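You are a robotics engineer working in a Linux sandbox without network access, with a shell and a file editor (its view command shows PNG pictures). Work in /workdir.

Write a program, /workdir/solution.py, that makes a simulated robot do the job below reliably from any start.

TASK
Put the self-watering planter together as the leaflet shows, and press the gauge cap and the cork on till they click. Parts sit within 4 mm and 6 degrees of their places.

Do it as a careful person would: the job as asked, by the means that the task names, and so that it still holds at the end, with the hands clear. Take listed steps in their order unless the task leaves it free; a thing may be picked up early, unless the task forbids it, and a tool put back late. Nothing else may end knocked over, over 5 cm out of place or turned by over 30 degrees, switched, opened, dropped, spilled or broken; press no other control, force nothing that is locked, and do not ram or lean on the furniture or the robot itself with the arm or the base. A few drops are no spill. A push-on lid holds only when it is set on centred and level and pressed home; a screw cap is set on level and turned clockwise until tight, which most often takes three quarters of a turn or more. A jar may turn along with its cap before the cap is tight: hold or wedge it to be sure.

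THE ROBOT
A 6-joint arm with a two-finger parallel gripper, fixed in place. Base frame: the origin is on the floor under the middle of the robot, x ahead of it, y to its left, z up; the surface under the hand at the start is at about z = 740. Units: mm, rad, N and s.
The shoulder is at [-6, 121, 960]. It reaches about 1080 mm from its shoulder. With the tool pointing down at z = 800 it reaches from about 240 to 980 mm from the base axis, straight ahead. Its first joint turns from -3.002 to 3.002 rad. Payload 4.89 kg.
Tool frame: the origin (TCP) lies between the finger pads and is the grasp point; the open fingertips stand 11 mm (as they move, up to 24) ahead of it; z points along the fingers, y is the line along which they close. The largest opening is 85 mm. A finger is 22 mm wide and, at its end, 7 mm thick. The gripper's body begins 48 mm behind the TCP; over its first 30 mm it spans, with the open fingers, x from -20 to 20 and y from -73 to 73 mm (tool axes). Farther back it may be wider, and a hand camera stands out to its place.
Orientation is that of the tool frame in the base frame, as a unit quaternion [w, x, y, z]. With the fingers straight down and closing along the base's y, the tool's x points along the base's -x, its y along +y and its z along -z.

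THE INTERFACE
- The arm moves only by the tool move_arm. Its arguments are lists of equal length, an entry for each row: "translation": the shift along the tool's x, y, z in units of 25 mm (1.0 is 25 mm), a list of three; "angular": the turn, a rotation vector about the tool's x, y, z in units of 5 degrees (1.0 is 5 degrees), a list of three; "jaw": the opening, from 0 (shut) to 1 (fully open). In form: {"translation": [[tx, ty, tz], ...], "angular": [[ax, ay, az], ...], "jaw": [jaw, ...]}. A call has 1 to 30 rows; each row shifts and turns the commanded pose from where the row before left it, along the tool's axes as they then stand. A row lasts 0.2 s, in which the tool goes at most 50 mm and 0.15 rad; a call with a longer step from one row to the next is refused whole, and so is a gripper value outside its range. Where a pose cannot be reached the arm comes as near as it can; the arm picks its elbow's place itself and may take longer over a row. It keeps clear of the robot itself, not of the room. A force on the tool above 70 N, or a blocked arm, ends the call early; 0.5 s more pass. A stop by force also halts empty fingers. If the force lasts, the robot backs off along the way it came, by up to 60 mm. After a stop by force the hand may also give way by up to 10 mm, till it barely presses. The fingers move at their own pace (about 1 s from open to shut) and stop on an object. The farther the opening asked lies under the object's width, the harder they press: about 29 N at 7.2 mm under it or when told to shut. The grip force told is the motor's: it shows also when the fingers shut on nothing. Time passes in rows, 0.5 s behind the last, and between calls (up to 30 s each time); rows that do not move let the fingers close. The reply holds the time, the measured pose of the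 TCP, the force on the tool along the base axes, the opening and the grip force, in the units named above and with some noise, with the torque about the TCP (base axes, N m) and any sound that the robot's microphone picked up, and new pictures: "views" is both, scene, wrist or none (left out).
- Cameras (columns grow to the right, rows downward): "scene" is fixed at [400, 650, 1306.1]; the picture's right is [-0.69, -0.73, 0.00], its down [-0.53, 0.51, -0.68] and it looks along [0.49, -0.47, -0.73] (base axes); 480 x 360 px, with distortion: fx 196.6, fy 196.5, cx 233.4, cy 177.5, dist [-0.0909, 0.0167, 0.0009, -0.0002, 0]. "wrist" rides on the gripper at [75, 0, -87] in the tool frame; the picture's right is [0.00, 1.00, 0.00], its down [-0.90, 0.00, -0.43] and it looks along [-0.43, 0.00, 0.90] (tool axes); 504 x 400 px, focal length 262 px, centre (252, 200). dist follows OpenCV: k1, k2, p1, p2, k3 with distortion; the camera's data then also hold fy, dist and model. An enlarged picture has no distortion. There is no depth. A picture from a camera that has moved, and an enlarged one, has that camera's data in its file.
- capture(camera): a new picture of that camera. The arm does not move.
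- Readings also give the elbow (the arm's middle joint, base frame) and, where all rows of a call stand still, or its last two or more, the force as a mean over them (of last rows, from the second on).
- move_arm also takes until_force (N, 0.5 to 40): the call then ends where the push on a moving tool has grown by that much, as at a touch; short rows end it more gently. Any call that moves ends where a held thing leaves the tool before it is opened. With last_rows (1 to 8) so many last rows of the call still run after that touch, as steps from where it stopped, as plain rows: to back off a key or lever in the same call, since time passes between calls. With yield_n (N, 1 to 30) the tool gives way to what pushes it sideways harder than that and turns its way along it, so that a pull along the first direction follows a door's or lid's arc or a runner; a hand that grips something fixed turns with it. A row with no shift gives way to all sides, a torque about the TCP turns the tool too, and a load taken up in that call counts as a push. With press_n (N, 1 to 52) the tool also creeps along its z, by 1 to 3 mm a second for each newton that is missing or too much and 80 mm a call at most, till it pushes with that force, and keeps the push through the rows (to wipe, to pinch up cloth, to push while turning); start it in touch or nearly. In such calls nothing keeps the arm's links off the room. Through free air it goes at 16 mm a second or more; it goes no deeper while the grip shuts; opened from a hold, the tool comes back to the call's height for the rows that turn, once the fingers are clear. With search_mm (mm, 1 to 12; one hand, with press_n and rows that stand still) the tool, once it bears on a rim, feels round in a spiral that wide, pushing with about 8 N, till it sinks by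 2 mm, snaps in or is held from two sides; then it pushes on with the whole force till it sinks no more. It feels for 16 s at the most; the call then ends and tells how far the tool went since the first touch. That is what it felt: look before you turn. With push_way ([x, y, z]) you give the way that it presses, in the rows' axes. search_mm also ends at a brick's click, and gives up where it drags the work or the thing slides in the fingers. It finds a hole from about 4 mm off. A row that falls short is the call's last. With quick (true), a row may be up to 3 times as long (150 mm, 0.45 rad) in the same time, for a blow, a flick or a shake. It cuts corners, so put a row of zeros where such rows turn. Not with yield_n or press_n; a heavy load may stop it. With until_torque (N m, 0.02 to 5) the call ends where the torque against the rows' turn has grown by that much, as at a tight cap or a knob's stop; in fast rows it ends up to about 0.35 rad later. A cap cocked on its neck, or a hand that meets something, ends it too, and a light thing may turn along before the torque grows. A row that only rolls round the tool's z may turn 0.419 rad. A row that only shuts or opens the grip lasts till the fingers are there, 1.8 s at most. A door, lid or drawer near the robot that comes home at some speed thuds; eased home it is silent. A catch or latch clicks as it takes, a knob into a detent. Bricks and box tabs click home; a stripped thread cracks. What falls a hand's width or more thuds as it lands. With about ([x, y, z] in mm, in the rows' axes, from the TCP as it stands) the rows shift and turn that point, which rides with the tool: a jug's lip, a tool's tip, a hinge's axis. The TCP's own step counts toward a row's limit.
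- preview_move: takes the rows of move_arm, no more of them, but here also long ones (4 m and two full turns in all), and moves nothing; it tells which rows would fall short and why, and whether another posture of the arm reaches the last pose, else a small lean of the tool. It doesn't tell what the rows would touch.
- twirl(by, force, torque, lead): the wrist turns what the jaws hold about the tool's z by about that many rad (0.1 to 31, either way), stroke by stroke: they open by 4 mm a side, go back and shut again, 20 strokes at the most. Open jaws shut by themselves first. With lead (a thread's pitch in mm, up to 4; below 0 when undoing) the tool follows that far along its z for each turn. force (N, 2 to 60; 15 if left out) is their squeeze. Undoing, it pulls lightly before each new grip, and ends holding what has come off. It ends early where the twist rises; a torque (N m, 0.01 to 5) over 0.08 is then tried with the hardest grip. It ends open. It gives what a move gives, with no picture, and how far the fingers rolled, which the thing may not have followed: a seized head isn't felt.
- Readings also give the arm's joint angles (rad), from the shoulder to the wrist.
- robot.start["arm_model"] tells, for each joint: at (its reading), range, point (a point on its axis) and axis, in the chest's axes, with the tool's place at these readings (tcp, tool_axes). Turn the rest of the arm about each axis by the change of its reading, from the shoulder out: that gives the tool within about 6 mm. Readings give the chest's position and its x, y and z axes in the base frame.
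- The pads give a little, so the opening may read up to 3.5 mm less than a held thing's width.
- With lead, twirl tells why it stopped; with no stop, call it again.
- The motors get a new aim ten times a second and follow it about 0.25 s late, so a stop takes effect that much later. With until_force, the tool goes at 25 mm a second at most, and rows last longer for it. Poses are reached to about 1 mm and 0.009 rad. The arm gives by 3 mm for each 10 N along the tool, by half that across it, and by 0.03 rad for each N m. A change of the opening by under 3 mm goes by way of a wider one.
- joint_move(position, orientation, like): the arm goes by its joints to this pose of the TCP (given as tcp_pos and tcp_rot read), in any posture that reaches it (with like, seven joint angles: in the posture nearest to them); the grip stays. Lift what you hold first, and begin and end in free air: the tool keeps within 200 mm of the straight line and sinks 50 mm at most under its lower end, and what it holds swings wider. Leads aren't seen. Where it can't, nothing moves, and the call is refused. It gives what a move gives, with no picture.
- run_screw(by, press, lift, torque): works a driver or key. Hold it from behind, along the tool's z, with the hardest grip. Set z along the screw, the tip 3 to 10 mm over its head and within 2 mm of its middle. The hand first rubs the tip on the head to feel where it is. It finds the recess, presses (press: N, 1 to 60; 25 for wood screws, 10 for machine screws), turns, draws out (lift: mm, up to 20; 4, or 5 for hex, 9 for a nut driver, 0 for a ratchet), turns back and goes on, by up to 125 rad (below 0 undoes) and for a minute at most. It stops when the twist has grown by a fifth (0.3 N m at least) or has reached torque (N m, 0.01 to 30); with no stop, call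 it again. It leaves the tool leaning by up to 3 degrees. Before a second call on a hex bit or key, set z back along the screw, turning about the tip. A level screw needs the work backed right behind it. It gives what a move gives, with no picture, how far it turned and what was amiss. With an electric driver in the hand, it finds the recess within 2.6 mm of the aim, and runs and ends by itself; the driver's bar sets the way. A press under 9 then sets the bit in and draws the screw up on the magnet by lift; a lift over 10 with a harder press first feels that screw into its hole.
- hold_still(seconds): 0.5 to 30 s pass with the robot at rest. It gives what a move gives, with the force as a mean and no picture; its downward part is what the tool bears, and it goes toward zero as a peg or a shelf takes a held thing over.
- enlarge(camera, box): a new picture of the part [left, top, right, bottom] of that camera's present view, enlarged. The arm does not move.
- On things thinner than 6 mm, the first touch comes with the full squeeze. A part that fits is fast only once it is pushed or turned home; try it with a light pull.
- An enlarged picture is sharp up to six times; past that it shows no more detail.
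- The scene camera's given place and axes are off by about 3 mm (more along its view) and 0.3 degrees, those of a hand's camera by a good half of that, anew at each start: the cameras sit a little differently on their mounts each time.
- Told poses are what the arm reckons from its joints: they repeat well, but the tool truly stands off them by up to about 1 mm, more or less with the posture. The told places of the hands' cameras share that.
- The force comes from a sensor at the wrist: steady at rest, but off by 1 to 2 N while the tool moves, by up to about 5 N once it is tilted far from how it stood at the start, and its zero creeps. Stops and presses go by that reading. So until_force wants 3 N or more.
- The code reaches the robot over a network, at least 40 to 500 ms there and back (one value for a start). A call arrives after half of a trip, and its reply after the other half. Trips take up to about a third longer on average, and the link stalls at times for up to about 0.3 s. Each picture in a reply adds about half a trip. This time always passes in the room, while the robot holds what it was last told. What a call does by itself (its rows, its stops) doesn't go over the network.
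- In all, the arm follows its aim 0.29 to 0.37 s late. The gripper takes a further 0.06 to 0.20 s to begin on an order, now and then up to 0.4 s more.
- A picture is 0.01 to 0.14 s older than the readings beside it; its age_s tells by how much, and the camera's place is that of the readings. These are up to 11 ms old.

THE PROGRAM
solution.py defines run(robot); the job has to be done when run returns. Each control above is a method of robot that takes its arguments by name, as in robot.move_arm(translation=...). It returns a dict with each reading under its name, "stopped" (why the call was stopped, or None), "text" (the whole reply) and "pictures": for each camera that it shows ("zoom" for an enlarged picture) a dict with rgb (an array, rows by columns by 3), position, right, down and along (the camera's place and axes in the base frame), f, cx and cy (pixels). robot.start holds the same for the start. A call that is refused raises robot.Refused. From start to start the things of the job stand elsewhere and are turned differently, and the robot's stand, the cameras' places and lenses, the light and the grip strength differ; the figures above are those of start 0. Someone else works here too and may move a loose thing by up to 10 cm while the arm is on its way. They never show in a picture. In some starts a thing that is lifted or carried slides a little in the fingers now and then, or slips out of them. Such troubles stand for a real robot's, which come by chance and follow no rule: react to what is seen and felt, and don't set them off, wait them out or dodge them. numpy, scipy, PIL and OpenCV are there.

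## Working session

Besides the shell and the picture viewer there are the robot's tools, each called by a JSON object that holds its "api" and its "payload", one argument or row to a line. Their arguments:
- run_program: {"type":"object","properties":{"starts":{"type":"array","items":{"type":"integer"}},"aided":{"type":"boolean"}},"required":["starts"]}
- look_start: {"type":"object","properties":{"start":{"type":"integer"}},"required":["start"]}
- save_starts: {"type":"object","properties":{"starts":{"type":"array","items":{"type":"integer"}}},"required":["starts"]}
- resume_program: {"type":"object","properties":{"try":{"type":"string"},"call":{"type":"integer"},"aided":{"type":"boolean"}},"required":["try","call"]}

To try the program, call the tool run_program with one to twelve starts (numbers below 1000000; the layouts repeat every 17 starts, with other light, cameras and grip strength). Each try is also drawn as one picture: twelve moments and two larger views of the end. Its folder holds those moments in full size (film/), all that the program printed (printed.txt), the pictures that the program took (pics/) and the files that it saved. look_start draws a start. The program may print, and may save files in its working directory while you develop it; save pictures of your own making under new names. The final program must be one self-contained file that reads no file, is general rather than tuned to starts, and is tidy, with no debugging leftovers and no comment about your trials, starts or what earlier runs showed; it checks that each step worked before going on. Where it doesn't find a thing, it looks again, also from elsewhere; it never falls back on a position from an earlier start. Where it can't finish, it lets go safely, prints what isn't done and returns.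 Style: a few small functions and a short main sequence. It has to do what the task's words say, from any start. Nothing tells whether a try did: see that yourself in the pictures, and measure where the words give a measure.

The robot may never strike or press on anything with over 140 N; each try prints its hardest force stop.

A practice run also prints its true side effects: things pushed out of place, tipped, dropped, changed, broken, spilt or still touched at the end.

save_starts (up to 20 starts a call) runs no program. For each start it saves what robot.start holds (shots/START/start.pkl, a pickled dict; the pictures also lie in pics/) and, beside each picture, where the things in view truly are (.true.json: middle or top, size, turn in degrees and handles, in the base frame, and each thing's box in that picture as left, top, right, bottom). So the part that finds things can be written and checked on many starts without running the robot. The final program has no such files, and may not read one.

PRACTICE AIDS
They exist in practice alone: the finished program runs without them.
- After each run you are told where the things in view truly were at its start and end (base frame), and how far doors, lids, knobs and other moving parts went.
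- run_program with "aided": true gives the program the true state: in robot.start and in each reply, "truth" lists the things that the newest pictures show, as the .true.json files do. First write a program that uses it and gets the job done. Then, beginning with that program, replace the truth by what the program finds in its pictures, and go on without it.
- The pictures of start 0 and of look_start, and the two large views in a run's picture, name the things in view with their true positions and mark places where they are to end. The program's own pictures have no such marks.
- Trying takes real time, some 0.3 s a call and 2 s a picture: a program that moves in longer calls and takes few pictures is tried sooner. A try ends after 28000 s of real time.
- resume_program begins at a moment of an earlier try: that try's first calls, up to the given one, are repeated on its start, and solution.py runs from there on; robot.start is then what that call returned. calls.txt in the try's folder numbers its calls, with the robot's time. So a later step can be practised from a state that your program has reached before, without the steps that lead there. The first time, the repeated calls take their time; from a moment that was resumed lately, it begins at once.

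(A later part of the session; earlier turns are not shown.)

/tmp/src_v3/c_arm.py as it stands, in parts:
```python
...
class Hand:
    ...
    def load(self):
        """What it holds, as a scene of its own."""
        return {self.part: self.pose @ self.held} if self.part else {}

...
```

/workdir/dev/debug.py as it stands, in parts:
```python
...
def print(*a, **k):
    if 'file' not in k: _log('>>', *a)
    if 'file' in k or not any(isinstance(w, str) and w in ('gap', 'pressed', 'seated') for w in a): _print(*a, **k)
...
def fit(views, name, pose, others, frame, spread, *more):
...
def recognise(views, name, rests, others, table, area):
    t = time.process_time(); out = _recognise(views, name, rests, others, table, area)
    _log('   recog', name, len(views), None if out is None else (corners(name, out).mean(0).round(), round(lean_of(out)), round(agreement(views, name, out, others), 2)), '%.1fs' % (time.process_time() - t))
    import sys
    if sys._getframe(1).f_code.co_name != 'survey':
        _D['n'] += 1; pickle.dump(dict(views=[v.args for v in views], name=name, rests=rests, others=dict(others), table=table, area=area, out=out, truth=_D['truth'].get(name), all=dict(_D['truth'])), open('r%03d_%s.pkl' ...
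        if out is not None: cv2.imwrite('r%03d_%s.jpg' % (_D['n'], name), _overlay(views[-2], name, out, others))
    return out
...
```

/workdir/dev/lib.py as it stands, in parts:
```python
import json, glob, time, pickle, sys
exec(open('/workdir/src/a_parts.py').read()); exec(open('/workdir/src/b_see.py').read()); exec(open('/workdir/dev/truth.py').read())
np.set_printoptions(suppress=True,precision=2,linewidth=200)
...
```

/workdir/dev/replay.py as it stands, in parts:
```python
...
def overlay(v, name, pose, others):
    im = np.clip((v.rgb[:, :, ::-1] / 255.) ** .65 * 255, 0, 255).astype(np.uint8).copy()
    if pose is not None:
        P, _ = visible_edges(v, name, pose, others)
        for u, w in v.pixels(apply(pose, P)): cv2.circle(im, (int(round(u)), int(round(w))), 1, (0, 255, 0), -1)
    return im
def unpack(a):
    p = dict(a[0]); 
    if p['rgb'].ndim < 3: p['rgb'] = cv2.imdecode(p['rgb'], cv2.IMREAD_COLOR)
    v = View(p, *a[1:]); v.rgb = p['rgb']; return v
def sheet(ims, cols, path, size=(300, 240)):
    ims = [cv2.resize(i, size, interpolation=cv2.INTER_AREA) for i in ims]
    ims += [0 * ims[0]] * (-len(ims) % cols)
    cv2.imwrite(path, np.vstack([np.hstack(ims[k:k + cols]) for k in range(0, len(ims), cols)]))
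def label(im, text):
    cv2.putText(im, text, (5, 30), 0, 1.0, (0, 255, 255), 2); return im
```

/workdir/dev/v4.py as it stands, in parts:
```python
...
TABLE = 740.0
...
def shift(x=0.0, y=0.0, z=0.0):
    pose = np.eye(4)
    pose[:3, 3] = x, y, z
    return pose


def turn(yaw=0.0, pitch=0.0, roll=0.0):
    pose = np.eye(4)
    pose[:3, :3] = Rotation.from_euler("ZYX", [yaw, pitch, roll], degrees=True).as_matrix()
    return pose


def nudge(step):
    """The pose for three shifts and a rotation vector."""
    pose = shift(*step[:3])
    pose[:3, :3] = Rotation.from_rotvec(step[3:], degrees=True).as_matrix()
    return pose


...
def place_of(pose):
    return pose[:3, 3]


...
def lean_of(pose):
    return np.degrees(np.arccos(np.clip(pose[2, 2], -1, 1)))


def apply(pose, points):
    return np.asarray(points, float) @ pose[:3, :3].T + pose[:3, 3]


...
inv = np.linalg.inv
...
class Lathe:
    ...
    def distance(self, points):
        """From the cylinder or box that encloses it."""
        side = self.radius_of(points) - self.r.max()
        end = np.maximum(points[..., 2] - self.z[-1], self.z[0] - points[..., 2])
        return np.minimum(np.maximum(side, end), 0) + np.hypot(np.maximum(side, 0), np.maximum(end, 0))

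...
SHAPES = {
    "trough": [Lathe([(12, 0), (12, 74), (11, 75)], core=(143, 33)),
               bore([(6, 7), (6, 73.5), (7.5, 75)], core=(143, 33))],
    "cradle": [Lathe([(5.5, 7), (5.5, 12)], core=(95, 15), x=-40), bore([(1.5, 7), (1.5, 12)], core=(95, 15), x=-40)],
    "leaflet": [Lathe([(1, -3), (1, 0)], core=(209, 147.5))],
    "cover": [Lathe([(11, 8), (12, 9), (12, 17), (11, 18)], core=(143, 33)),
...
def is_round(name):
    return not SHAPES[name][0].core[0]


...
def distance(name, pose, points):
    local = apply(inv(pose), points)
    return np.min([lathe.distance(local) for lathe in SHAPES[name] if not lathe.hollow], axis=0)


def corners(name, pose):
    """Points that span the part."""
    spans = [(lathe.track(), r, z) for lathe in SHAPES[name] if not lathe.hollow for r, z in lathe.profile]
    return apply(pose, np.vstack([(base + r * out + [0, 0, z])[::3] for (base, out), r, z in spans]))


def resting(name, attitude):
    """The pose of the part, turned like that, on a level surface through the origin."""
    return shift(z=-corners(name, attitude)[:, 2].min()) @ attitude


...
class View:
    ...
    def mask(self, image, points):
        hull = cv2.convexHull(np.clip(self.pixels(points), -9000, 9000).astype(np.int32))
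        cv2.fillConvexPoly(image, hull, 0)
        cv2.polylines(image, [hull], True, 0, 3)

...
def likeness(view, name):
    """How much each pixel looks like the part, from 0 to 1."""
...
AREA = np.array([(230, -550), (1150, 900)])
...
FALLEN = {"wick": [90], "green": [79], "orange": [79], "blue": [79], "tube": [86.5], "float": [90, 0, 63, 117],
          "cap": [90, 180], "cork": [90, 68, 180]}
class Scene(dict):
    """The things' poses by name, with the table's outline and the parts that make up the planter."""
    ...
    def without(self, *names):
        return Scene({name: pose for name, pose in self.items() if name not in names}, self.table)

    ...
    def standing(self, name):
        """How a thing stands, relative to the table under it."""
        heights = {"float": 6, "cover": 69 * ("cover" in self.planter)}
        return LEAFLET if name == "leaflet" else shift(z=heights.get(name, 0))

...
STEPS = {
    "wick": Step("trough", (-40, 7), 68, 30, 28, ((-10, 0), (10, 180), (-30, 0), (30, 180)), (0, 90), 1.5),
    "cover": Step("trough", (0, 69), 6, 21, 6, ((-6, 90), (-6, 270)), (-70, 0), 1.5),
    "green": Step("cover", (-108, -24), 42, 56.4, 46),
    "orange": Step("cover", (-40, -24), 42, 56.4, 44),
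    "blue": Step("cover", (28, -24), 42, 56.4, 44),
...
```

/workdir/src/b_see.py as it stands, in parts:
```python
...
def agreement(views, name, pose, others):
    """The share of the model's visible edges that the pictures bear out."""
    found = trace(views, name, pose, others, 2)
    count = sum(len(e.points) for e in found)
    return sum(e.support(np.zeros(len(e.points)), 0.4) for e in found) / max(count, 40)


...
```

View /tmp/m.png

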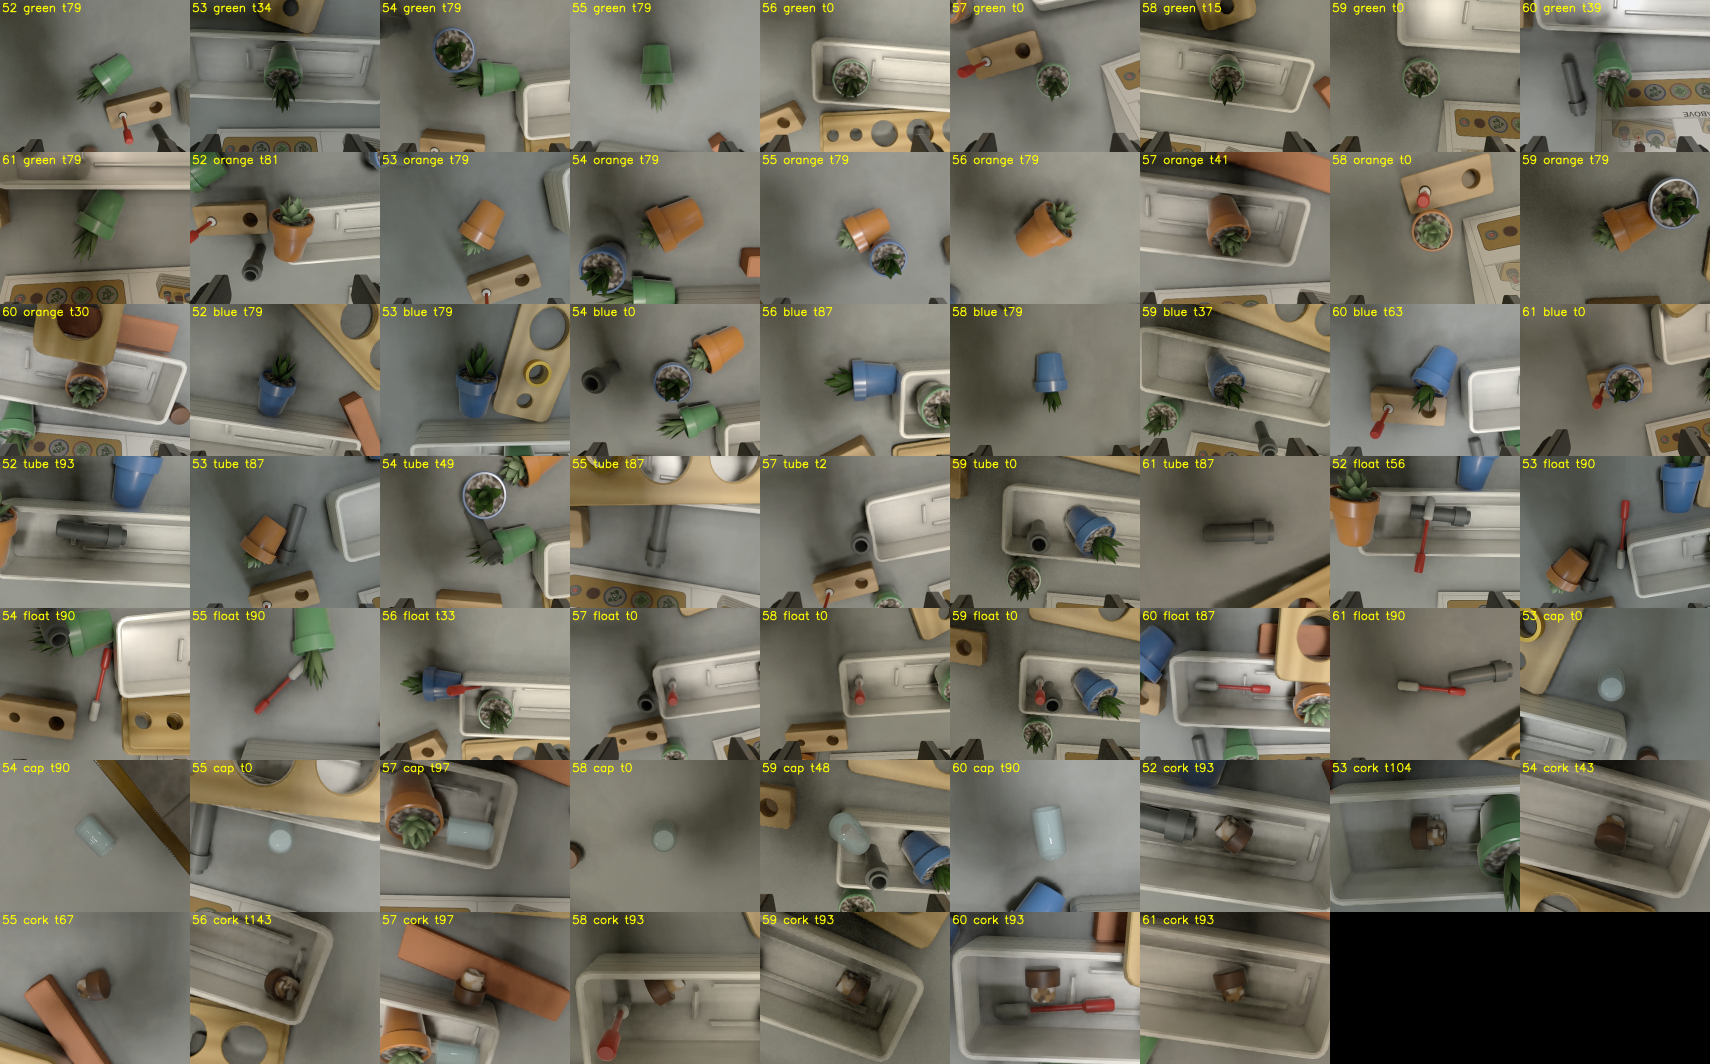

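```bash
cd /workdir && cat > dev/proto.py <<'EOF'
class Blob:
    """Where a view shows the part's colour, in favour of a pose, and where it doesn't, against it."""

    def __init__(self, view, name, others):
        alike, bare = likeness(view, name), view.free.copy()
        for other, pose in others.items():
            view.mask(bare, corners(other, pose))
        votes = view.free * np.where(bare, alike - BIAS, np.maximum(alike - 0.5, 0))
        self.view, self.votes = view, cv2.resize(votes.astype(np.float32), None, fx=0.25, fy=0.25, interpolation=cv2.INTER_AREA)

    def covered(self, clouds):
        """For each cloud of points: the votes within its outline."""
        for pixels in np.clip(self.view.pixels(clouds) * 4 - 6, -3e4, 3e4).astype(np.int32):
            inside = cv2.fillConvexPoly(np.zeros_like(self.votes), cv2.convexHull(pixels), 1, shift=4)
            yield np.vdot(inside, self.votes)
BIAS = 0.25

def climb(blobs, points, poses, turning, rounds=60):
    """Shifts and turns each pose by chance, ever less, wherever it then covers more votes; the best come first."""
    rng, poses, best = np.random.default_rng(0), np.array(poses), np.full(len(poses), -np.inf)
    for size in np.r_[0, np.geomspace(20, 1.5, rounds)]:
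        steps, trials = rng.normal(size=(len(poses), 6)) * size * (rng.random((len(poses), 6)) < .5), poses.copy()
        trials[:, :3, :3] = trials[:, :3, :3] @ Rotation.from_rotvec(turning * steps[:, 3:], degrees=True).as_matrix()
        trials[:, :3, 3] += steps[:, :3]
        clouds = points @ trials[:, :3, :3].transpose(0, 2, 1) + trials[:, None, :3, 3]
        rise = np.clip(low := clouds[..., 2].min(1), TABLE - 2, TABLE + 95) - low
        trials[:, 2, 3] += rise
        clouds[..., 2] += rise[:, None]
        scores = np.sum([list(blob.covered(clouds)) for blob in blobs], axis=0)
        poses[scores > best], best = trials[scores > best], np.maximum(scores, best)
    return poses[np.argsort(-best)], -np.sort(-best)

def examine(views, name, guess, others, log=None):
    points = corners(name, np.eye(4))
    points = points[ConvexHull(points).vertices]
    middle = shift(z=np.ptp(points[:, 2]) / 2)
    points = apply(inv(middle), points)
    blobs = [Blob(view, name, others) for view in views]
    start = shift(*place_of(guess @ middle))
    poses, scores = climb(blobs, points, [start @ turn(yaw, pitch) for yaw in range(0, 360, 30) for pitch in (0, 30, 90)], 1)
    best = poses[0]
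    if log is not None: log['region'] = best @ inv(middle); log['top'] = scores[0]
    if is_round(name):
        starts = [shift(*place_of(best)) @ turn(yaw, lean) for lean in range(0, 181, 18) for yaw in np.linspace(0, 360, int(18 * np.sin(np.radians(lean))) + 1, endpoint=False)]
    else:
        starts = [best @ turn(yaw, 0, roll) for yaw in (0, 180) for roll in range(0, 360, 15)]
    poses, scores = climb(blobs, points, starts, 0, 30)
    results = []
    for rank, (pose, score) in enumerate(zip(poses[:NFIT], scores)):
        spread = (6, 6, 6, 10, 10, 0) if is_round(name) else (8, 6, 8, 10, 3, 3)
        seen, share = fit(views, name, pose @ inv(middle), others, pose, spread, 1)
        results.append((share, seen, rank, score / scores[0]))
    results.sort(key=lambda r: -r[0])
    if log is not None: log['results'] = results
    return results[0][1], results[0][0]
NFIT = 60
from scipy.spatial import ConvexHull
EOF
cat > dev/extest.py <<'EOF'
"""Tests the close-up pose finder on the saved falls: python3 dev/extest.py names... """
exec(open('/workdir/dev/replay.py').read())
import os, time
if os.path.exists('/workdir/dev/proto.py'): exec(open('/workdir/dev/proto.py').read())
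exec(os.environ.get('SET', ''))
HEIGHT = {n: np.ptp(corners(n, np.eye(4))[:, 2]) for n in STEPS}
def middle_of(name, pose): return apply(pose, (0, 0, HEIGHT[name] / 2))
ims = []
for name in sys.argv[1:]:
    for f in sorted(glob.glob(f'/workdir/runs/034_*/fall_{name}.pkl')):
        d = pickle.load(open(f, 'rb'))
        if len(d['close']) < 3 or os.environ.get('ONLY') and f.split('start')[1][:2] not in os.environ['ONLY']: continue
        views = [unpack(a) for a in d['close']][:int(os.environ.get('NV', 3))]; t = d['truth'][name]
        others = Scene({n: p for n, p in d['scene'].items() if n in ('leaflet',) or n not in d['truth'] or np.linalg.norm(place_of(p)[:2] - d['truth'][n]['centre'][:2]) < 10}, d['table'])
        rng = np.random.default_rng(1); guess = shift(*(np.array(t['centre'][:2]) + rng.uniform(-15, 15, 2)), TABLE)
        log = {}; t0 = time.time(); pose, share = examine(views, name, guess, others, log)
        err = middle_of(name, pose) - t['centre']; dt = lean_of(pose) - t['tilt']
        if name == 'wick': dt = min(abs(dt), abs(180 - lean_of(pose) - t['tilt']))
        ok = np.linalg.norm(err) < 6 and abs(dt) < 8
        r = log['results'][0]
        print(f.split('start')[1][:2], name, 't%d' % t['tilt'], 'OK ' if ok else 'BAD', 'a=%.2f' % share, 'err', err.round(), 'dt %.0f' % dt, 'rank', r[2], '%.2f' % r[3], 'region', (middle_of(name, log['region']) - t['centre']).round(), '%.0fs' % (time.time() - t0), flush=True)
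        if not ok: ims += [label(overlay(v, name, pose, others), f"{f.split('start')[1][:2]} {name}") for v in views[:3]]
if ims: sheet(ims, 6, os.environ.get('OUT', '/tmp/m.png'), (260, 208))
EOF
export OMP_NUM_THREADS=1; (OUT=/tmp/m1.png timeout 560 python3 dev/extest.py wick cover > /tmp/o1.txt 2>&1 &) ; OUT=/tmp/m2.png timeout 560 python3 dev/extest.py green blue > /tmp/o2.txt 2>&1; sleep 20; cat /tmp/o1.txt /tmp/o2.txt
```

```text
52 wick t0 OK  a=0.87 err [ 1.  0. -1.] dt 1 rank 1 1.00 region [1. 2. 6.] 11s
54 wick t0 OK  a=0.85 err [-0. -1. -0.] dt 0 rank 15 0.94 region [0. 3. 4.] 11s
55 wick t0 OK  a=0.78 err [ 0. -0. -1.] dt 1 rank 1 1.00 region [-3. -3. 12.] 9s
56 wick t90 OK  a=0.70 err [ 0.  0. -1.] dt 0 rank 9 0.98 region [-4. -2. 15.] 11s
57 wick t9 OK  a=0.81 err [-0. -1.  0.] dt 1 rank 2 1.00 region [-1.  2. 12.] 9s
58 wick t0 OK  a=0.80 err [-1. -0.  0.] dt 0 rank 7 0.98 region [-4. -2.  6.] 9s
59 wick t0 OK  a=0.86 err [ 0. -0. -1.] dt 1 rank 27 0.94 region [-5. -2.  6.] 9s
60 wick t90 OK  a=0.51 err [ 1. -0.  5.] dt 2 rank 27 0.97 region [ 3. -1. 21.] 8s
61 wick t0 OK  a=0.89 err [-0. -0. -0.] dt 0 rank 3 1.00 region [-1. -1.  3.] 8s
52 cover t175 OK  a=0.78 err [ 0. -1. -1.] dt 0 rank 3 0.99 region [ 1.  3. 19.] 30s
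53 cover t14 OK  a=0.78 err [1. 0. 1.] dt 0 rank 0 1.00 region [ 6. -1. -0.] 29s
54 cover t141 BAD a=0.44 err [  7. -23.  63.] dt -32 rank 41 0.64 region [-2.  8. 44.] 29s
55 cover t0 OK  a=0.48 err [-1.  1.  3.] dt 4 rank 4 0.99 region [-3. 13.  5.] 27s
56 cover t147 OK  a=0.77 err [ 0.  1. -1.] dt 1 rank 0 1.00 region [-2.  9. 31.] 27s
57 cover t0 OK  a=0.78 err [-1. -1.  1.] dt 0 rank 2 1.00 region [-3. 10. 14.] 26s
52 green t79 OK  a=0.63 err [ 1. -0. -1.] dt -1 rank 1 0.98 region [-2.  9. -2.] 14s
53 green t34 OK  a=0.72 err [ 1. -0.  0.] dt -1 rank 8 0.95 region [-4. -1. -4.] 16s
54 green t79 OK  a=0.59 err [-1. -1. -3.] dt 0 rank 3 1.00 region [-2. 10.  3.] 17s
55 green t79 OK  a=0.69 err [ 1. -0. -2.] dt -0 rank 0 1.00 region [-5. -2.  1.] 13s
56 green t0 BAD a=0.62 err [-0.  1. -3.] dt 8 rank 45 0.99 region [-1. -1.  5.] 13s
57 green t0 OK  a=0.62 err [-1. -1.  1.] dt 2 rank 0 1.00 region [-1. -1. -1.] 14s
58 green t15 OK  a=0.73 err [-0.  0. -0.] dt -0 rank 4 1.00 region [-1. -2.  9.] 14s
59 green t0 OK  a=0.63 err [ 0. -0. -2.] dt 1 rank 0 1.00 region [-0. -1. -1.] 14s
60 green t39 OK  a=0.70 err [ 1.  0. -1.] dt -1 rank 2 0.96 region [2. 1. 4.] 12s
61 green t79 OK  a=0.65 err [-0. -2. -1.] dt 0 rank 11 0.94 region [-8.  1.  4.] 16s
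52 blue t79 BAD a=0.37 err [42. -3. -3.] dt 3 rank 0 1.00 region [34.  5. -2.] 13s
53 blue t79 BAD a=0.34 err [ 31.  -4. -10.] dt 39 rank 12 0.95 region [20. -3. 23.] 13s
54 blue t0 OK  a=0.68 err [-0. -1. -1.] dt 2 rank 0 1.00 region [ 0. -1.  1.] 13s
56 blue t87 BAD a=0.30 err [-1. 44.  8.] dt -0 rank 23 0.95 region [ 3. 42. 15.] 13s
58 blue t79 OK  a=0.65 err [ 0.  1. -1.] dt 0 rank 6 0.97 region [-18.   7.  23.] 12s
59 blue t37 OK  a=0.69 err [-0. -0. -0.] dt -0 rank 8 0.99 region [-1.  2. 12.] 13s
60 blue t63 OK  a=0.64 err [ 0. -1. -0.] dt -1 rank 12 0.95 region [-3.  4. -9.] 14s
61 blue t0 OK  a=0.74 err [ 0. -0. -0.] dt 1 rank 1 0.99 region [ 2. -0. -4.] 13s
```

```bash
cd /workdir && sleep 45; tail -3 /tmp/o1.txt; python3 - <<'EOF'
s = open('/workdir/dev/proto.py').read()
s = s.replace("""    points = corners(name, np.eye(4))
    points = points[ConvexHull(points).vertices]
    middle = shift(z=np.ptp(points[:, 2]) / 2)
""", """    points = corners(name, np.eye(4))
    tinted = [l for l in SHAPES[name] if l.tinted or name == 'green']
    points = points[(points[:, 2] >= min(l.z[0] for l in tinted)) & (points[:, 2] <= max(l.z[-1] for l in tinted))]
    points = points[ConvexHull(points).vertices]
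    middle = shift(z=(points[:, 2].max() + points[:, 2].min()) / 2)
""")
s = s.replace("TABLE + 95", "TABLE + 120")
open('/workdir/dev/proto.py', 'w').write(s)
EOF
export OMP_NUM_THREADS=1; (OUT=/tmp/m3.png timeout 500 python3 dev/extest.py blue orange tube > /tmp/o1.txt 2>&1 &) ; OUT=/tmp/m2.png timeout 500 python3 dev/extest.py float cap cork > /tmp/o2.txt 2>&1; sleep 60; cat /tmp/o1.txt /tmp/o2.txt
```

```text
57 cover t0 OK  a=0.78 err [-1. -1.  1.] dt 0 rank 2 1.00 region [-3. 10. 14.] 26s
59 cover t0 OK  a=0.77 err [-0.  0.  0.] dt 0 rank 1 1.00 region [ 0.  9. 16.] 27s
60 cover t16 OK  a=0.74 err [0. 0. 1.] dt -1 rank 0 1.00 region [3. 0. 9.] 28s
52 blue t79 OK  a=0.60 err [ 1.  0. -2.] dt -0 rank 1 1.00 region [2. 0. 0.] 22s
53 blue t79 OK  a=0.64 err [ 0. -0. -1.] dt -0 rank 3 0.95 region [ 0. -1. -3.] 13s
54 blue t0 OK  a=0.66 err [-0. -1. -1.] dt 2 rank 0 1.00 region [ 0. -1. -1.] 12s
56 blue t87 OK  a=0.63 err [ 0.  1. -2.] dt 1 rank 0 1.00 region [1. 4. 6.] 12s
58 blue t79 OK  a=0.65 err [ 0.  1. -1.] dt 0 rank 0 1.00 region [1. 2. 4.] 12s
59 blue t37 OK  a=0.68 err [-0. -0. -0.] dt -0 rank 1 1.00 region [-0.  2.  8.] 13s
60 blue t63 OK  a=0.64 err [ 0. -1. -0.] dt -1 rank 1 0.98 region [-0. -1. -0.] 14s
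61 blue t0 OK  a=0.74 err [ 0. -0. -0.] dt 0 rank 0 1.00 region [ 1. -1. -0.] 15s
52 orange t81 OK  a=0.64 err [ 0. -1. -1.] dt -0 rank 2 0.96 region [ 3. -2.  2.] 14s
53 orange t79 OK  a=0.68 err [-0. -0. -0.] dt 0 rank 3 0.96 region [-2.  1.  1.] 12s
54 orange t79 OK  a=0.59 err [ 0. -0. -0.] dt -1 rank 2 0.98 region [-1. -2.  7.] 12s
55 orange t79 OK  a=0.58 err [ 1.  0. -0.] dt -1 rank 16 0.94 region [ 2.  1. -1.] 13s
56 orange t79 OK  a=0.59 err [-0.  1. -2.] dt -1 rank 3 0.97 region [-2. -1.  8.] 12s
57 orange t41 BAD a=0.24 err [-79.  47.  38.] dt 3 rank 9 0.96 region [-73.  39.  19.] 12s
58 orange t0 BAD a=0.37 err [-33.   1. -20.] dt 95 rank 56 0.81 region [-47.   5.   7.] 14s
59 orange t79 OK  a=0.59 err [ 1.  0. -0.] dt -1 rank 1 0.98 region [-2.  6.  1.] 14s
60 orange t30 OK  a=0.71 err [ 0. -0. -0.] dt -0 rank 9 0.41 region [ 3. -2.  6.] 12s
52 tube t93 BAD a=0.29 err [-54. -45.  55.] dt 14 rank 4 0.97 region [-61. -43.  55.] 17s
53 tube t87 BAD a=0.43 err [ 52. -34.   0.] dt 2 rank 22 0.80 region [ 32. -20.  13.] 17s
54 tube t49 OK  a=0.72 err [ 0. -1. -1.] dt -0 rank 2 0.90 region [-2. -2. -1.] 16s
55 tube t87 OK  a=0.71 err [ 0. -0. -1.] dt 0 rank 19 0.77 region [  1. -11.  10.] 15s
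57 tube t2 BAD a=0.33 err [ 0. -2. 47.] dt 176 rank 43 0.68 region [ 15. -23.  27.] 17s
59 tube t0 BAD a=0.34 err [-50. -66. -12.] dt 38 rank 34 0.90 region [-50. -77. -11.] 15s
61 tube t87 BAD a=0.26 err [ -4. -28.  11.] dt -15 rank 39 0.77 region [-41. -40.  34.] 16s
52 float t56 OK  a=0.73 err [ 1. -0. -1.] dt -1 rank 4 0.92 region [-3. -0.  4.] 20s
53 float t90 OK  a=0.73 err [ 0.  0. -1.] dt 1 rank 0 1.00 region [-4.  4. 26.] 12s
54 float t90 OK  a=0.69 err [-1. -0. -0.] dt 0 rank 6 0.77 region [-2.  0.  0.] 11s
55 float t90 OK  a=0.71 err [ 1. -1. -1.] dt 2 rank 0 1.00 region [ 29. -28.  24.] 11s
56 float t33 OK  a=0.74 err [ 0.  0. -2.] dt 0 rank 0 1.00 region [2. 5. 1.] 12s
57 float t0 OK  a=0.71 err [ 0. -1.  1.] dt 0 rank 0 1.00 region [2. 1. 9.] 13s
58 float t0 OK  a=0.74 err [-1.  1.  1.] dt 0 rank 0 1.00 region [-0.  2.  2.] 14s
59 float t0 OK  a=0.68 err [ 0.  0. -0.] dt 0 rank 0 1.00 region [-1. -1.  8.] 14s
60 float t87 BAD a=0.53 err [ 0.  1. 10.] dt 13 rank 3 0.93 region [-0.  2. 10.] 12s
61 float t90 OK  a=0.77 err [ 1. -0. -1.] dt 2 rank 0 1.00 region [-1. -2.  6.] 11s
53 cap t0 BAD a=0.71 err [ 1.  0. -5.] dt 180 rank 1 0.99 region [ 1.  1. -1.] 13s
54 cap t90 OK  a=0.47 err [-0. -1. -1.] dt 0 rank 0 1.00 region [-1.  2. -1.] 13s
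55 cap t0 BAD a=0.59 err [ 0.  0. -5.] dt 180 rank 1 0.98 region [0. 1. 0.] 11s
57 cap t97 OK  a=0.48 err [-1. -0.  0.] dt -0 rank 8 0.98 region [-2. -3.  6.] 10s
58 cap t0 OK  a=0.56 err [-1.  1. -0.] dt 1 rank 0 1.00 region [ 0.  1. -1.] 10s
59 cap t48 OK  a=0.52 err [ 0. -1. -1.] dt -0 rank 0 1.00 region [ 1.  0. -4.] 13s
60 cap t90 OK  a=0.46 err [ 0.  1. -1.] dt -0 rank 0 1.00 region [-1.  0.  1.] 13s
52 cork t93 OK  a=0.51 err [ 0.  0. -2.] dt -0 rank 1 1.00 region [3. 0. 3.] 9s
53 cork t104 OK  a=0.58 err [ 1. -0. -1.] dt 1 rank 1 1.00 region [-1.  1.  5.] 9s
54 cork t43 OK  a=0.65 err [ 0.  0. -0.] dt 2 rank 0 1.00 region [ 0. -0.  3.] 10s
55 cork t67 BAD a=0.26 err [ 47. -26.  24.] dt -8 rank 47 0.93 region [ 38. -28.  19.] 8s
56 cork t143 OK  a=0.73 err [-0.  1. -2.] dt 1 rank 2 1.00 region [ 0. -0.  4.] 8s
57 cork t97 BAD a=0.24 err [-22. -54.  -3.] dt -28 rank 37 0.95 region [-25. -55.  -4.] 9s
58 cork t93 BAD a=0.40 err [  5. -11.  -1.] dt -3 rank 40 0.95 region [ 10. -11.   8.] 9s
59 cork t93 OK  a=0.55 err [ 1. -0. -1.] dt 2 rank 3 1.00 region [3. 3. 1.] 9s
60 cork t93 OK  a=0.51 err [ 0. -1. -2.] dt 2 rank 8 0.99 region [-2.  1. 24.] 9s
61 cork t93 OK  a=0.50 err [ 0. -0. -1.] dt 1 rank 4 1.00 region [ 1. -1. -1.] 9s
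```

```bash
cd /workdir && cat > dev/roughtest.py <<'EOF'
"""Tests the rough search on the saved falls."""
exec(open('/workdir/dev/replay.py').read())
import os, time
exec(os.environ.get('SET', ''))
HEIGHT = {n: np.ptp(corners(n, np.eye(4))[:, 2]) for n in STEPS}
def middle_of(name, pose): return apply(pose, (0, 0, HEIGHT[name] / 2))
for name in sys.argv[1:]:
    out = []
    for f in sorted(glob.glob(f'/workdir/runs/034_*/fall_{name}.pkl')):
        d = pickle.load(open(f, 'rb')); t = d['truth'][name]
        if len(d['close']) < 3: continue
        others = Scene({n: p for n, p in d['scene'].items() if n in ('leaflet',) or n not in d['truth'] or np.linalg.norm(place_of(p)[:2] - d['truth'][n]['centre'][:2]) < 10}, d['table'])
        if distance('trough', others['trough'], np.array(t['centre'])) < 0: continue
        views = [unpack(a) for a in d['far']]
        rests = [others.standing(name)] + [resting(name, turn(pitch=lean)) for lean in FALLEN.get(name, [])]
        if name == 'wick': rests.append(resting(name, turn(roll=90)))
        res = []
        for lifts in ((0,), (0, 40, 85)):
            t0 = time.time(); g = recognise(views, name, [shift(z=z) @ r for r in rests for z in lifts], others, others.table, AREA)
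            res.append('none' if g is None else '%3.0f/%3.0f' % (np.linalg.norm((middle_of(name, g) - t['centre'])[:2]), (middle_of(name, g) - t['centre'])[2]))
        print(f.split('start')[1][:2], name, 't%d z%d' % (t['tilt'], t['centre'][2] - 740), *res, '%.0fs' % (time.time() - t0), flush=True)
EOF
export OMP_NUM_THREADS=1; (timeout 570 python3 dev/roughtest.py cover wick green > /tmp/o1.txt 2>&1 &) ; timeout 570 python3 dev/roughtest.py orange blue tube cap > /tmp/o2.txt 2>&1; paste /tmp/o1.txt /tmp/o2.txt
```

```text
52 cover t175 z13   1/  5   1/  5 21s	52 orange t81 z101 377/-74   4/  8 24s
53 cover t14 z55  20/-37   3/  3 35s	53 orange t79 z27   1/  1   1/  1 14s
54 cover t141 z43  10/-25  10/-25 35s	54 orange t79 z27   1/  0   1/  0 16s
55 cover t0 z93 473/-75   4/ 10 22s	55 orange t79 z27   1/ -1   1/ -1 15s
56 cover t147 z24   1/ -6   1/ -6 30s	56 orange t79 z27   2/ -0   2/ -0 20s
57 cover t0 z18   1/  0   1/  0 16s	58 orange t0 z42   2/ -0   2/ -0 22s
59 cover t0 z18   0/  0   0/  0 16s	59 orange t79 z27   1/  1  12/ -0 19s
60 cover t16 z57  67/-39  17/ 46 30s	52 blue t79 z29   0/ -1   0/ -1 17s
61 cover t29 z65 124/-47  43/ 38 29s	53 blue t79 z29   0/ -1   0/ -1 18s
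52 wick t0 z18   1/  0   1/  0 48s	54 blue t0 z49   1/  0   1/  0 15s
54 wick t0 z18   1/  0   1/  0 45s	56 blue t87 z28   1/  0   1/  0 17s
55 wick t0 z18   0/  0   0/  0 46s	58 blue t79 z29   2/ -0   2/ -0 16s
	60 blue t63 z39   1/ -1   1/ -1 16s
	61 blue t0 z85   7/-36   1/  4 15s
	53 tube t87 z14   1/ -0 656/ 79 66s
	54 tube t49 z38  17/-24   9/ 15 68s
```

```bash
cd /workdir
python3 - <<'EOF'
import re
p = '/workdir/src/b_see.py'; s = open(p).read()
s += '''

# ---------------------------------------------------------------- finding how a part lies that rests on something

def votes(view, name, others):
    """A small image that is above zero where the part's colour shows, and below where the bare table does."""
    alike, bare = likeness(view, name), view.free.copy()
    for other, pose in others.items():
        view.mask(bare, corners(other, pose))
    image = view.free * np.where(bare, alike - 0.25, np.maximum(alike - 0.5, 0))
    return cv2.resize(image.astype(np.float32), None, fx=0.25, fy=0.25, interpolation=cv2.INTER_AREA)


def covered(view, image, clouds):
    """For each cloud of points: the votes within its outline."""
    hulls = map(cv2.convexHull, np.clip(view.pixels(clouds) / 4, -999, 999).round().astype(np.int32))
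    return [np.vdot(cv2.fillConvexPoly(np.zeros_like(image), hull, 1), image) for hull in hulls]


def climb(ballots, points, poses, turning):
    """Shifts and turns each pose by chance, ever less, wherever the points then cover more votes; best first."""
    rng, poses, best = np.random.default_rng(0), np.array(poses), np.full(len(poses), -np.inf)
    start, tether = poses[:, :2, 3].copy(), 12 + 0.6 * np.abs(points).max()
    for size in [0, *np.geomspace(20, 1.5, 50)]:
        steps = size * rng.normal(size=(len(poses), 6)) * rng.integers(2, size=(len(poses), 6))
        trials = poses @ [nudge(step) for step in steps * np.repeat([1, turning], 3)]
        clouds = np.array([apply(pose, points) for pose in trials])
        scores = np.sum([covered(view, image, clouds) for view, image in ballots], axis=0)
        scores -= 1e3 * np.maximum(TABLE - 2 - clouds[..., 2].min(1), 0)
        scores -= 1e3 * np.maximum(np.linalg.norm(trials[:, :2, 3] - start, axis=1) - tether, 0)
        poses[scores > best], best = trials[scores > best], np.maximum(scores, best)
    return poses[np.argsort(-best)]


def attitudes(name, pose):
    """Poses about the same middle whose outlines are hard to tell from this one's."""
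    if not is_round(name):
        return [pose @ turn(yaw, 0, roll) for yaw in (0, 180) for roll in range(0, 360, 15)]
    return [shift(*place_of(pose)) @ turn(yaw, lean) for lean in range(0, 181, 18)
            for yaw in np.linspace(0, 360, int(18 * np.sin(np.radians(lean))) + 1, endpoint=False)]


def examine(views, name, guess, others):
    """A part's pose near the guess, however it lies, by its colour's outline and then its edges; and its agreement."""
    heights = np.concatenate([lathe.z for lathe in SHAPES[name] if lathe.tinted])
    middle = shift(z=(heights.min() + heights.max()) / 2)
    points = corners(name, inv(middle))
    points = points[np.abs(points[:, 2]) <= np.ptp(heights) / 2 + 0.1]
    ballots = [(view, votes(view, name, others)) for view in views]
    starts = [shift(*place_of(guess @ middle)) @ turn(yaw, pitch) for yaw in range(0, 360, 30) for pitch in (0, 30, 90)]
    poses = climb(ballots, points, attitudes(name, climb(ballots, points, starts, True)[0]), False)
    spread = (6, 6, 6, 10, 10, 0) if is_round(name) else (8, 6, 8, 10, 3, 3)
    fits = [fit(views, name, pose @ inv(middle), others, pose, spread, 2) for pose in poses[:40]]
    return max(fits, key=lambda result: result[1])
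'''
open(p, 'w').write(s)
s = open('/workdir/dev/extest.py').read()
s = s.replace("if os.path.exists('/workdir/dev/proto.py'): exec(open('/workdir/dev/proto.py').read())\n", "")
s = s.replace("""guess = shift(*(np.array(t['centre'][:2]) + rng.uniform(-15, 15, 2)), TABLE)
        log = {}; t0 = time.time(); pose, share = examine(views, name, guess, others, log)""", """x, y = np.array(t['centre'][:2]) + rng.uniform(-10, 10, 2)
        t0 = time.time(); half = np.abs(corners(name, shift(z=-HEIGHT[name] / 2))).max() + 55
        rests = [others.standing(name)] + [resting(name, turn(pitch=lean)) for lean in FALLEN.get(name, [])] + [resting(name, turn(roll=90))] * (name == 'wick')
        if distance('trough', others['trough'], np.array(t['centre'])) < 0: rests = [shift(z=7) @ r for r in rests]; known = others.without('trough')
        else: known = others
        if t['foot_top_z'][0] > 790: rests += [shift(z=85) @ r for r in rests]
        flat = recognise(views, name, rests, known, others.table, np.array([(x - half, y - half), (x + half, y + half)]))
        fa = 0 if flat is None else agreement(views, name, flat, others)
        guess = shift(x, y, TABLE) if flat is None else flat
        pose, share = examine(views, name, guess, others)
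        ferr = -1 if flat is None else np.linalg.norm(middle_of(name, flat) - t['centre']); fdt = 0 if flat is None else lean_of(flat) - t['tilt']""")
s = s.replace("        r = log['results'][0]\n", "")
s = s.replace("'rank', r[2], '%.2f' % r[3], 'region', (middle_of(name, log['region']) - t['centre']).round(), ", "'| flat a=%.2f err %.0f dt %.0f' % (fa, ferr, fdt), ")
s = s.replace("        ok = np", "        SAVE[f] = (flat, fa, pose, share); pickle.dump(SAVE[f], open(f.replace('fall_', 'found_'), 'wb'))\n        ok = np").replace("ims = []\n", "ims = []; SAVE = {}\n")
open('/workdir/dev/extest.py', 'w').write(s)
EOF
export OMP_NUM_THREADS=1; (OUT=/tmp/m1.png python3 dev/extest.py wick cover cork cap > /tmp/o1.txt 2>&1 &) ; OUT=/tmp/m2.png python3 dev/extest.py green orange blue tube float > /tmp/o2.txt 2>&1; sleep 5; cat /tmp/o1.txt /tmp/o2.txt
```

```text
52 wick t0 OK  a=0.87 err [ 1.  0. -1.] dt 1 | flat a=0.81 err 1 dt 0 16s
54 wick t0 OK  a=0.85 err [-0. -1. -0.] dt 0 | flat a=0.84 err 1 dt 0 19s
55 wick t0 OK  a=0.78 err [ 0. -0. -1.] dt 1 | flat a=0.75 err 0 dt 0 16s
56 wick t90 OK  a=0.70 err [ 0.  0. -1.] dt 0 | flat a=0.66 err 0 dt -0 16s
57 wick t9 OK  a=0.79 err [-0. -1. -0.] dt 1 | flat a=0.43 err 13 dt -9 23s
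58 wick t0 OK  a=0.80 err [-1. -0.  0.] dt 0 | flat a=0.79 err 1 dt 0 14s
59 wick t0 OK  a=0.86 err [ 0. -0. -1.] dt 1 | flat a=0.82 err 0 dt 0 8s
60 wick t90 BAD a=0.47 err [-2.  0.  6.] dt 2 | flat a=0.63 err 1 dt -0 9s
61 wick t0 OK  a=0.89 err [-0. -0. -0.] dt 0 | flat a=0.88 err 1 dt 0 9s
52 cover t175 OK  a=0.78 err [ 0. -1. -0.] dt 0 | flat a=0.47 err 5 dt -175 29s
53 cover t14 OK  a=0.77 err [1. 0. 0.] dt 0 | flat a=0.30 err 39 dt -14 35s
54 cover t141 OK  a=0.77 err [-0. -1. -0.] dt 0 | flat a=0.37 err 25 dt -141 28s
55 cover t0 OK  a=0.70 err [-0.  0.  0.] dt 0 | flat a=0.36 err 10 dt 0 27s
56 cover t147 OK  a=0.77 err [ 0.  1. -1.] dt 1 | flat a=0.37 err 7 dt -147 28s
57 cover t0 OK  a=0.78 err [-1. -1.  1.] dt 0 | flat a=0.76 err 1 dt 0 24s
59 cover t0 OK  a=0.77 err [-0.  0.  0.] dt 0 | flat a=0.77 err 0 dt 0 25s
60 cover t16 OK  a=0.74 err [0. 0. 0.] dt -1 | flat a=0.28 err 64 dt -16 36s
61 cover t29 BAD a=0.37 err [ -1.   9. -29.] dt 146 | flat a=0.29 err 138 dt -29 31s
52 cork t93 OK  a=0.57 err [ 0.  0. -2.] dt 2 | flat a=0.57 err 2 dt 2 9s
53 cork t104 OK  a=0.59 err [ 1. -0. -1.] dt 2 | flat a=0.48 err 3 dt -9 9s
54 cork t43 OK  a=0.65 err [ 1.  0. -0.] dt 1 | flat a=0.51 err 5 dt -43 9s
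55 cork t67 OK  a=0.67 err [-0.  0. -0.] dt 3 | flat a=0.67 err 1 dt 3 8s
56 cork t143 OK  a=0.73 err [-0.  1. -2.] dt 1 | flat a=0.51 err 5 dt -83 9s
57 cork t97 BAD a=0.30 err [-7. 25. -0.] dt -25 | flat a=0.28 err 58 dt -6 11s
58 cork t93 BAD a=0.45 err [  6. -12.  -3.] dt -4 | flat a=0.53 err 1 dt -1 9s
59 cork t93 OK  a=0.56 err [ 1. -0. -1.] dt 2 | flat a=0.53 err 1 dt 2 8s
60 cork t93 OK  a=0.53 err [ 0. -1. -2.] dt 2 | flat a=0.52 err 1 dt 3 10s
61 cork t93 OK  a=0.50 err [ 0. -0. -1.] dt 1 | flat a=0.49 err 1 dt -0 9s
53 cap t0 BAD a=0.71 err [ 1.  0. -5.] dt 180 | flat a=0.71 err 1 dt 0 9s
54 cap t90 OK  a=0.47 err [-0. -1. -1.] dt 0 | flat a=0.47 err 1 dt 0 11s
55 cap t0 BAD a=0.59 err [ 0.  0. -5.] dt 180 | flat a=0.58 err 1 dt 0 11s
57 cap t97 OK  a=0.47 err [-1. -0.  0.] dt -0 | flat a=0.35 err 6 dt -4 11s
58 cap t0 OK  a=0.56 err [-1.  0. -0.] dt 1 | flat a=0.55 err 1 dt 0 11s
52 green t79 OK  a=0.64 err [ 1. -0. -1.] dt -1 | flat a=0.64 err 1 dt -1 18s
53 green t34 BAD a=0.45 err [ -6.  -0. -10.] dt 112 | flat a=0.40 err 7 dt -34 23s
54 green t79 OK  a=0.59 err [-1. -1. -1.] dt -1 | flat a=0.59 err 2 dt -1 20s
55 green t79 OK  a=0.69 err [ 1. -0. -2.] dt -0 | flat a=0.68 err 2 dt -0 16s
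56 green t0 OK  a=0.68 err [-1.  1. -1.] dt 4 | flat a=0.63 err 2 dt 0 16s
57 green t0 OK  a=0.64 err [-1. -1.  1.] dt 2 | flat a=0.61 err 1 dt 0 14s
58 green t15 OK  a=0.73 err [-0.  0. -0.] dt -0 | flat a=0.52 err 3 dt -15 9s
59 green t0 OK  a=0.64 err [ 0. -0. -2.] dt 1 | flat a=0.58 err 1 dt 0 10s
60 green t39 OK  a=0.70 err [ 1.  0. -1.] dt -1 | flat a=0.40 err 30 dt 39 13s
61 green t79 OK  a=0.66 err [-0. -2. -0.] dt 0 | flat a=0.66 err 2 dt 0 10s
52 orange t81 OK  a=0.65 err [ 1. -1. -0.] dt -0 | flat a=0.35 err 9 dt -5 14s
53 orange t79 OK  a=0.68 err [-0. -0. -0.] dt 0 | flat a=0.68 err 1 dt 0 9s
54 orange t79 OK  a=0.59 err [-0. -0. -0.] dt -1 | flat a=0.56 err 0 dt -0 10s
55 orange t79 OK  a=0.58 err [ 1.  0. -0.] dt -1 | flat a=0.58 err 1 dt -1 10s
56 orange t79 OK  a=0.59 err [-0.  1. -2.] dt -1 | flat a=0.58 err 2 dt -1 10s
57 orange t41 OK  a=0.66 err [-1. -0. -0.] dt 0 | flat a=0.36 err 5 dt -41 13s
58 orange t0 BAD a=0.33 err [-58.   4. -23.] dt 89 | flat a=0.67 err 1 dt 0 10s
59 orange t79 OK  a=0.60 err [ 1.  1. -0.] dt -0 | flat a=0.58 err 1 dt -1 10s
60 orange t30 OK  a=0.71 err [ 0. -0. -0.] dt -0 | flat a=0.40 err 5 dt -30 14s
52 blue t79 OK  a=0.62 err [ 1.  0. -3.] dt -0 | flat a=0.60 err 2 dt -0 10s
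53 blue t79 OK  a=0.64 err [ 0. -0. -1.] dt 0 | flat a=0.64 err 1 dt -0 12s
54 blue t0 OK  a=0.68 err [-0. -1. -1.] dt 2 | flat a=0.61 err 1 dt 0 8s
56 blue t87 OK  a=0.63 err [ 0.  1. -2.] dt 1 | flat a=0.46 err 2 dt -7 10s
58 blue t79 OK  a=0.66 err [ 0.  1. -1.] dt 0 | flat a=0.65 err 1 dt 0 9s
59 blue t37 OK  a=0.69 err [-0. -0. -0.] dt -0 | flat a=0.39 err 6 dt -37 12s
60 blue t63 OK  a=0.63 err [ 0. -1.  0.] dt -1 | flat a=0.41 err 12 dt 11 12s
61 blue t0 OK  a=0.70 err [ 0. -1.  0.] dt 3 | flat a=0.00 err -1 dt 0 10s
52 tube t93 BAD a=0.31 err [-54. -45.  50.] dt -21 | flat a=0.69 err 2 dt 0 13s
53 tube t87 BAD a=0.37 err [ 51. -37.   6.] dt 9 | flat a=0.70 err 2 dt -0 14s
54 tube t49 OK  a=0.72 err [ 0. -1. -1.] dt -0 | flat a=0.34 err 25 dt 33 15s
55 tube t87 OK  a=0.71 err [ 0. -0. -1.] dt -0 | flat a=0.71 err 1 dt -0 13s
57 tube t2 BAD a=0.28 err [-12.  -1.  61.] dt 149 | flat a=0.44 err 6 dt -2 17s
59 tube t0 BAD a=0.33 err [-47. -63.  -5.] dt 61 | flat a=0.67 err 1 dt 0 17s
61 tube t87 BAD a=0.26 err [-9. -9. 12.] dt -9 | flat a=0.77 err 1 dt -0 13s
52 float t56 OK  a=0.74 err [ 1. -0. -1.] dt -1 | flat a=0.34 err 52 dt 4 15s
53 float t90 OK  a=0.74 err [ 0.  0. -1.] dt 1 | flat a=0.73 err 1 dt 1 10s
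54 float t90 OK  a=0.69 err [-1. -0. -0.] dt 0 | flat a=0.69 err 1 dt 1 9s
55 float t90 OK  a=0.71 err [ 1. -1. -1.] dt 2 | flat a=0.57 err 2 dt -6 11s
56 float t33 OK  a=0.74 err [ 0.  0. -2.] dt 0 | flat a=0.34 err 21 dt -33 13s
57 float t0 OK  a=0.71 err [ 0. -1.  1.] dt 0 | flat a=0.64 err 1 dt 0 11s
58 float t0 OK  a=0.74 err [-1.  1.  1.] dt 0 | flat a=0.73 err 1 dt 0 11s
59 float t0 OK  a=0.68 err [ 0.  0. -0.] dt 0 | flat a=0.68 err 0 dt 0 10s
60 float t87 OK  a=0.69 err [ 0.  1. -0.] dt 1 | flat a=0.68 err 1 dt 1 10s
61 float t90 OK  a=0.78 err [ 1. -0. -1.] dt 2 | flat a=0.77 err 1 dt 2 10s
```

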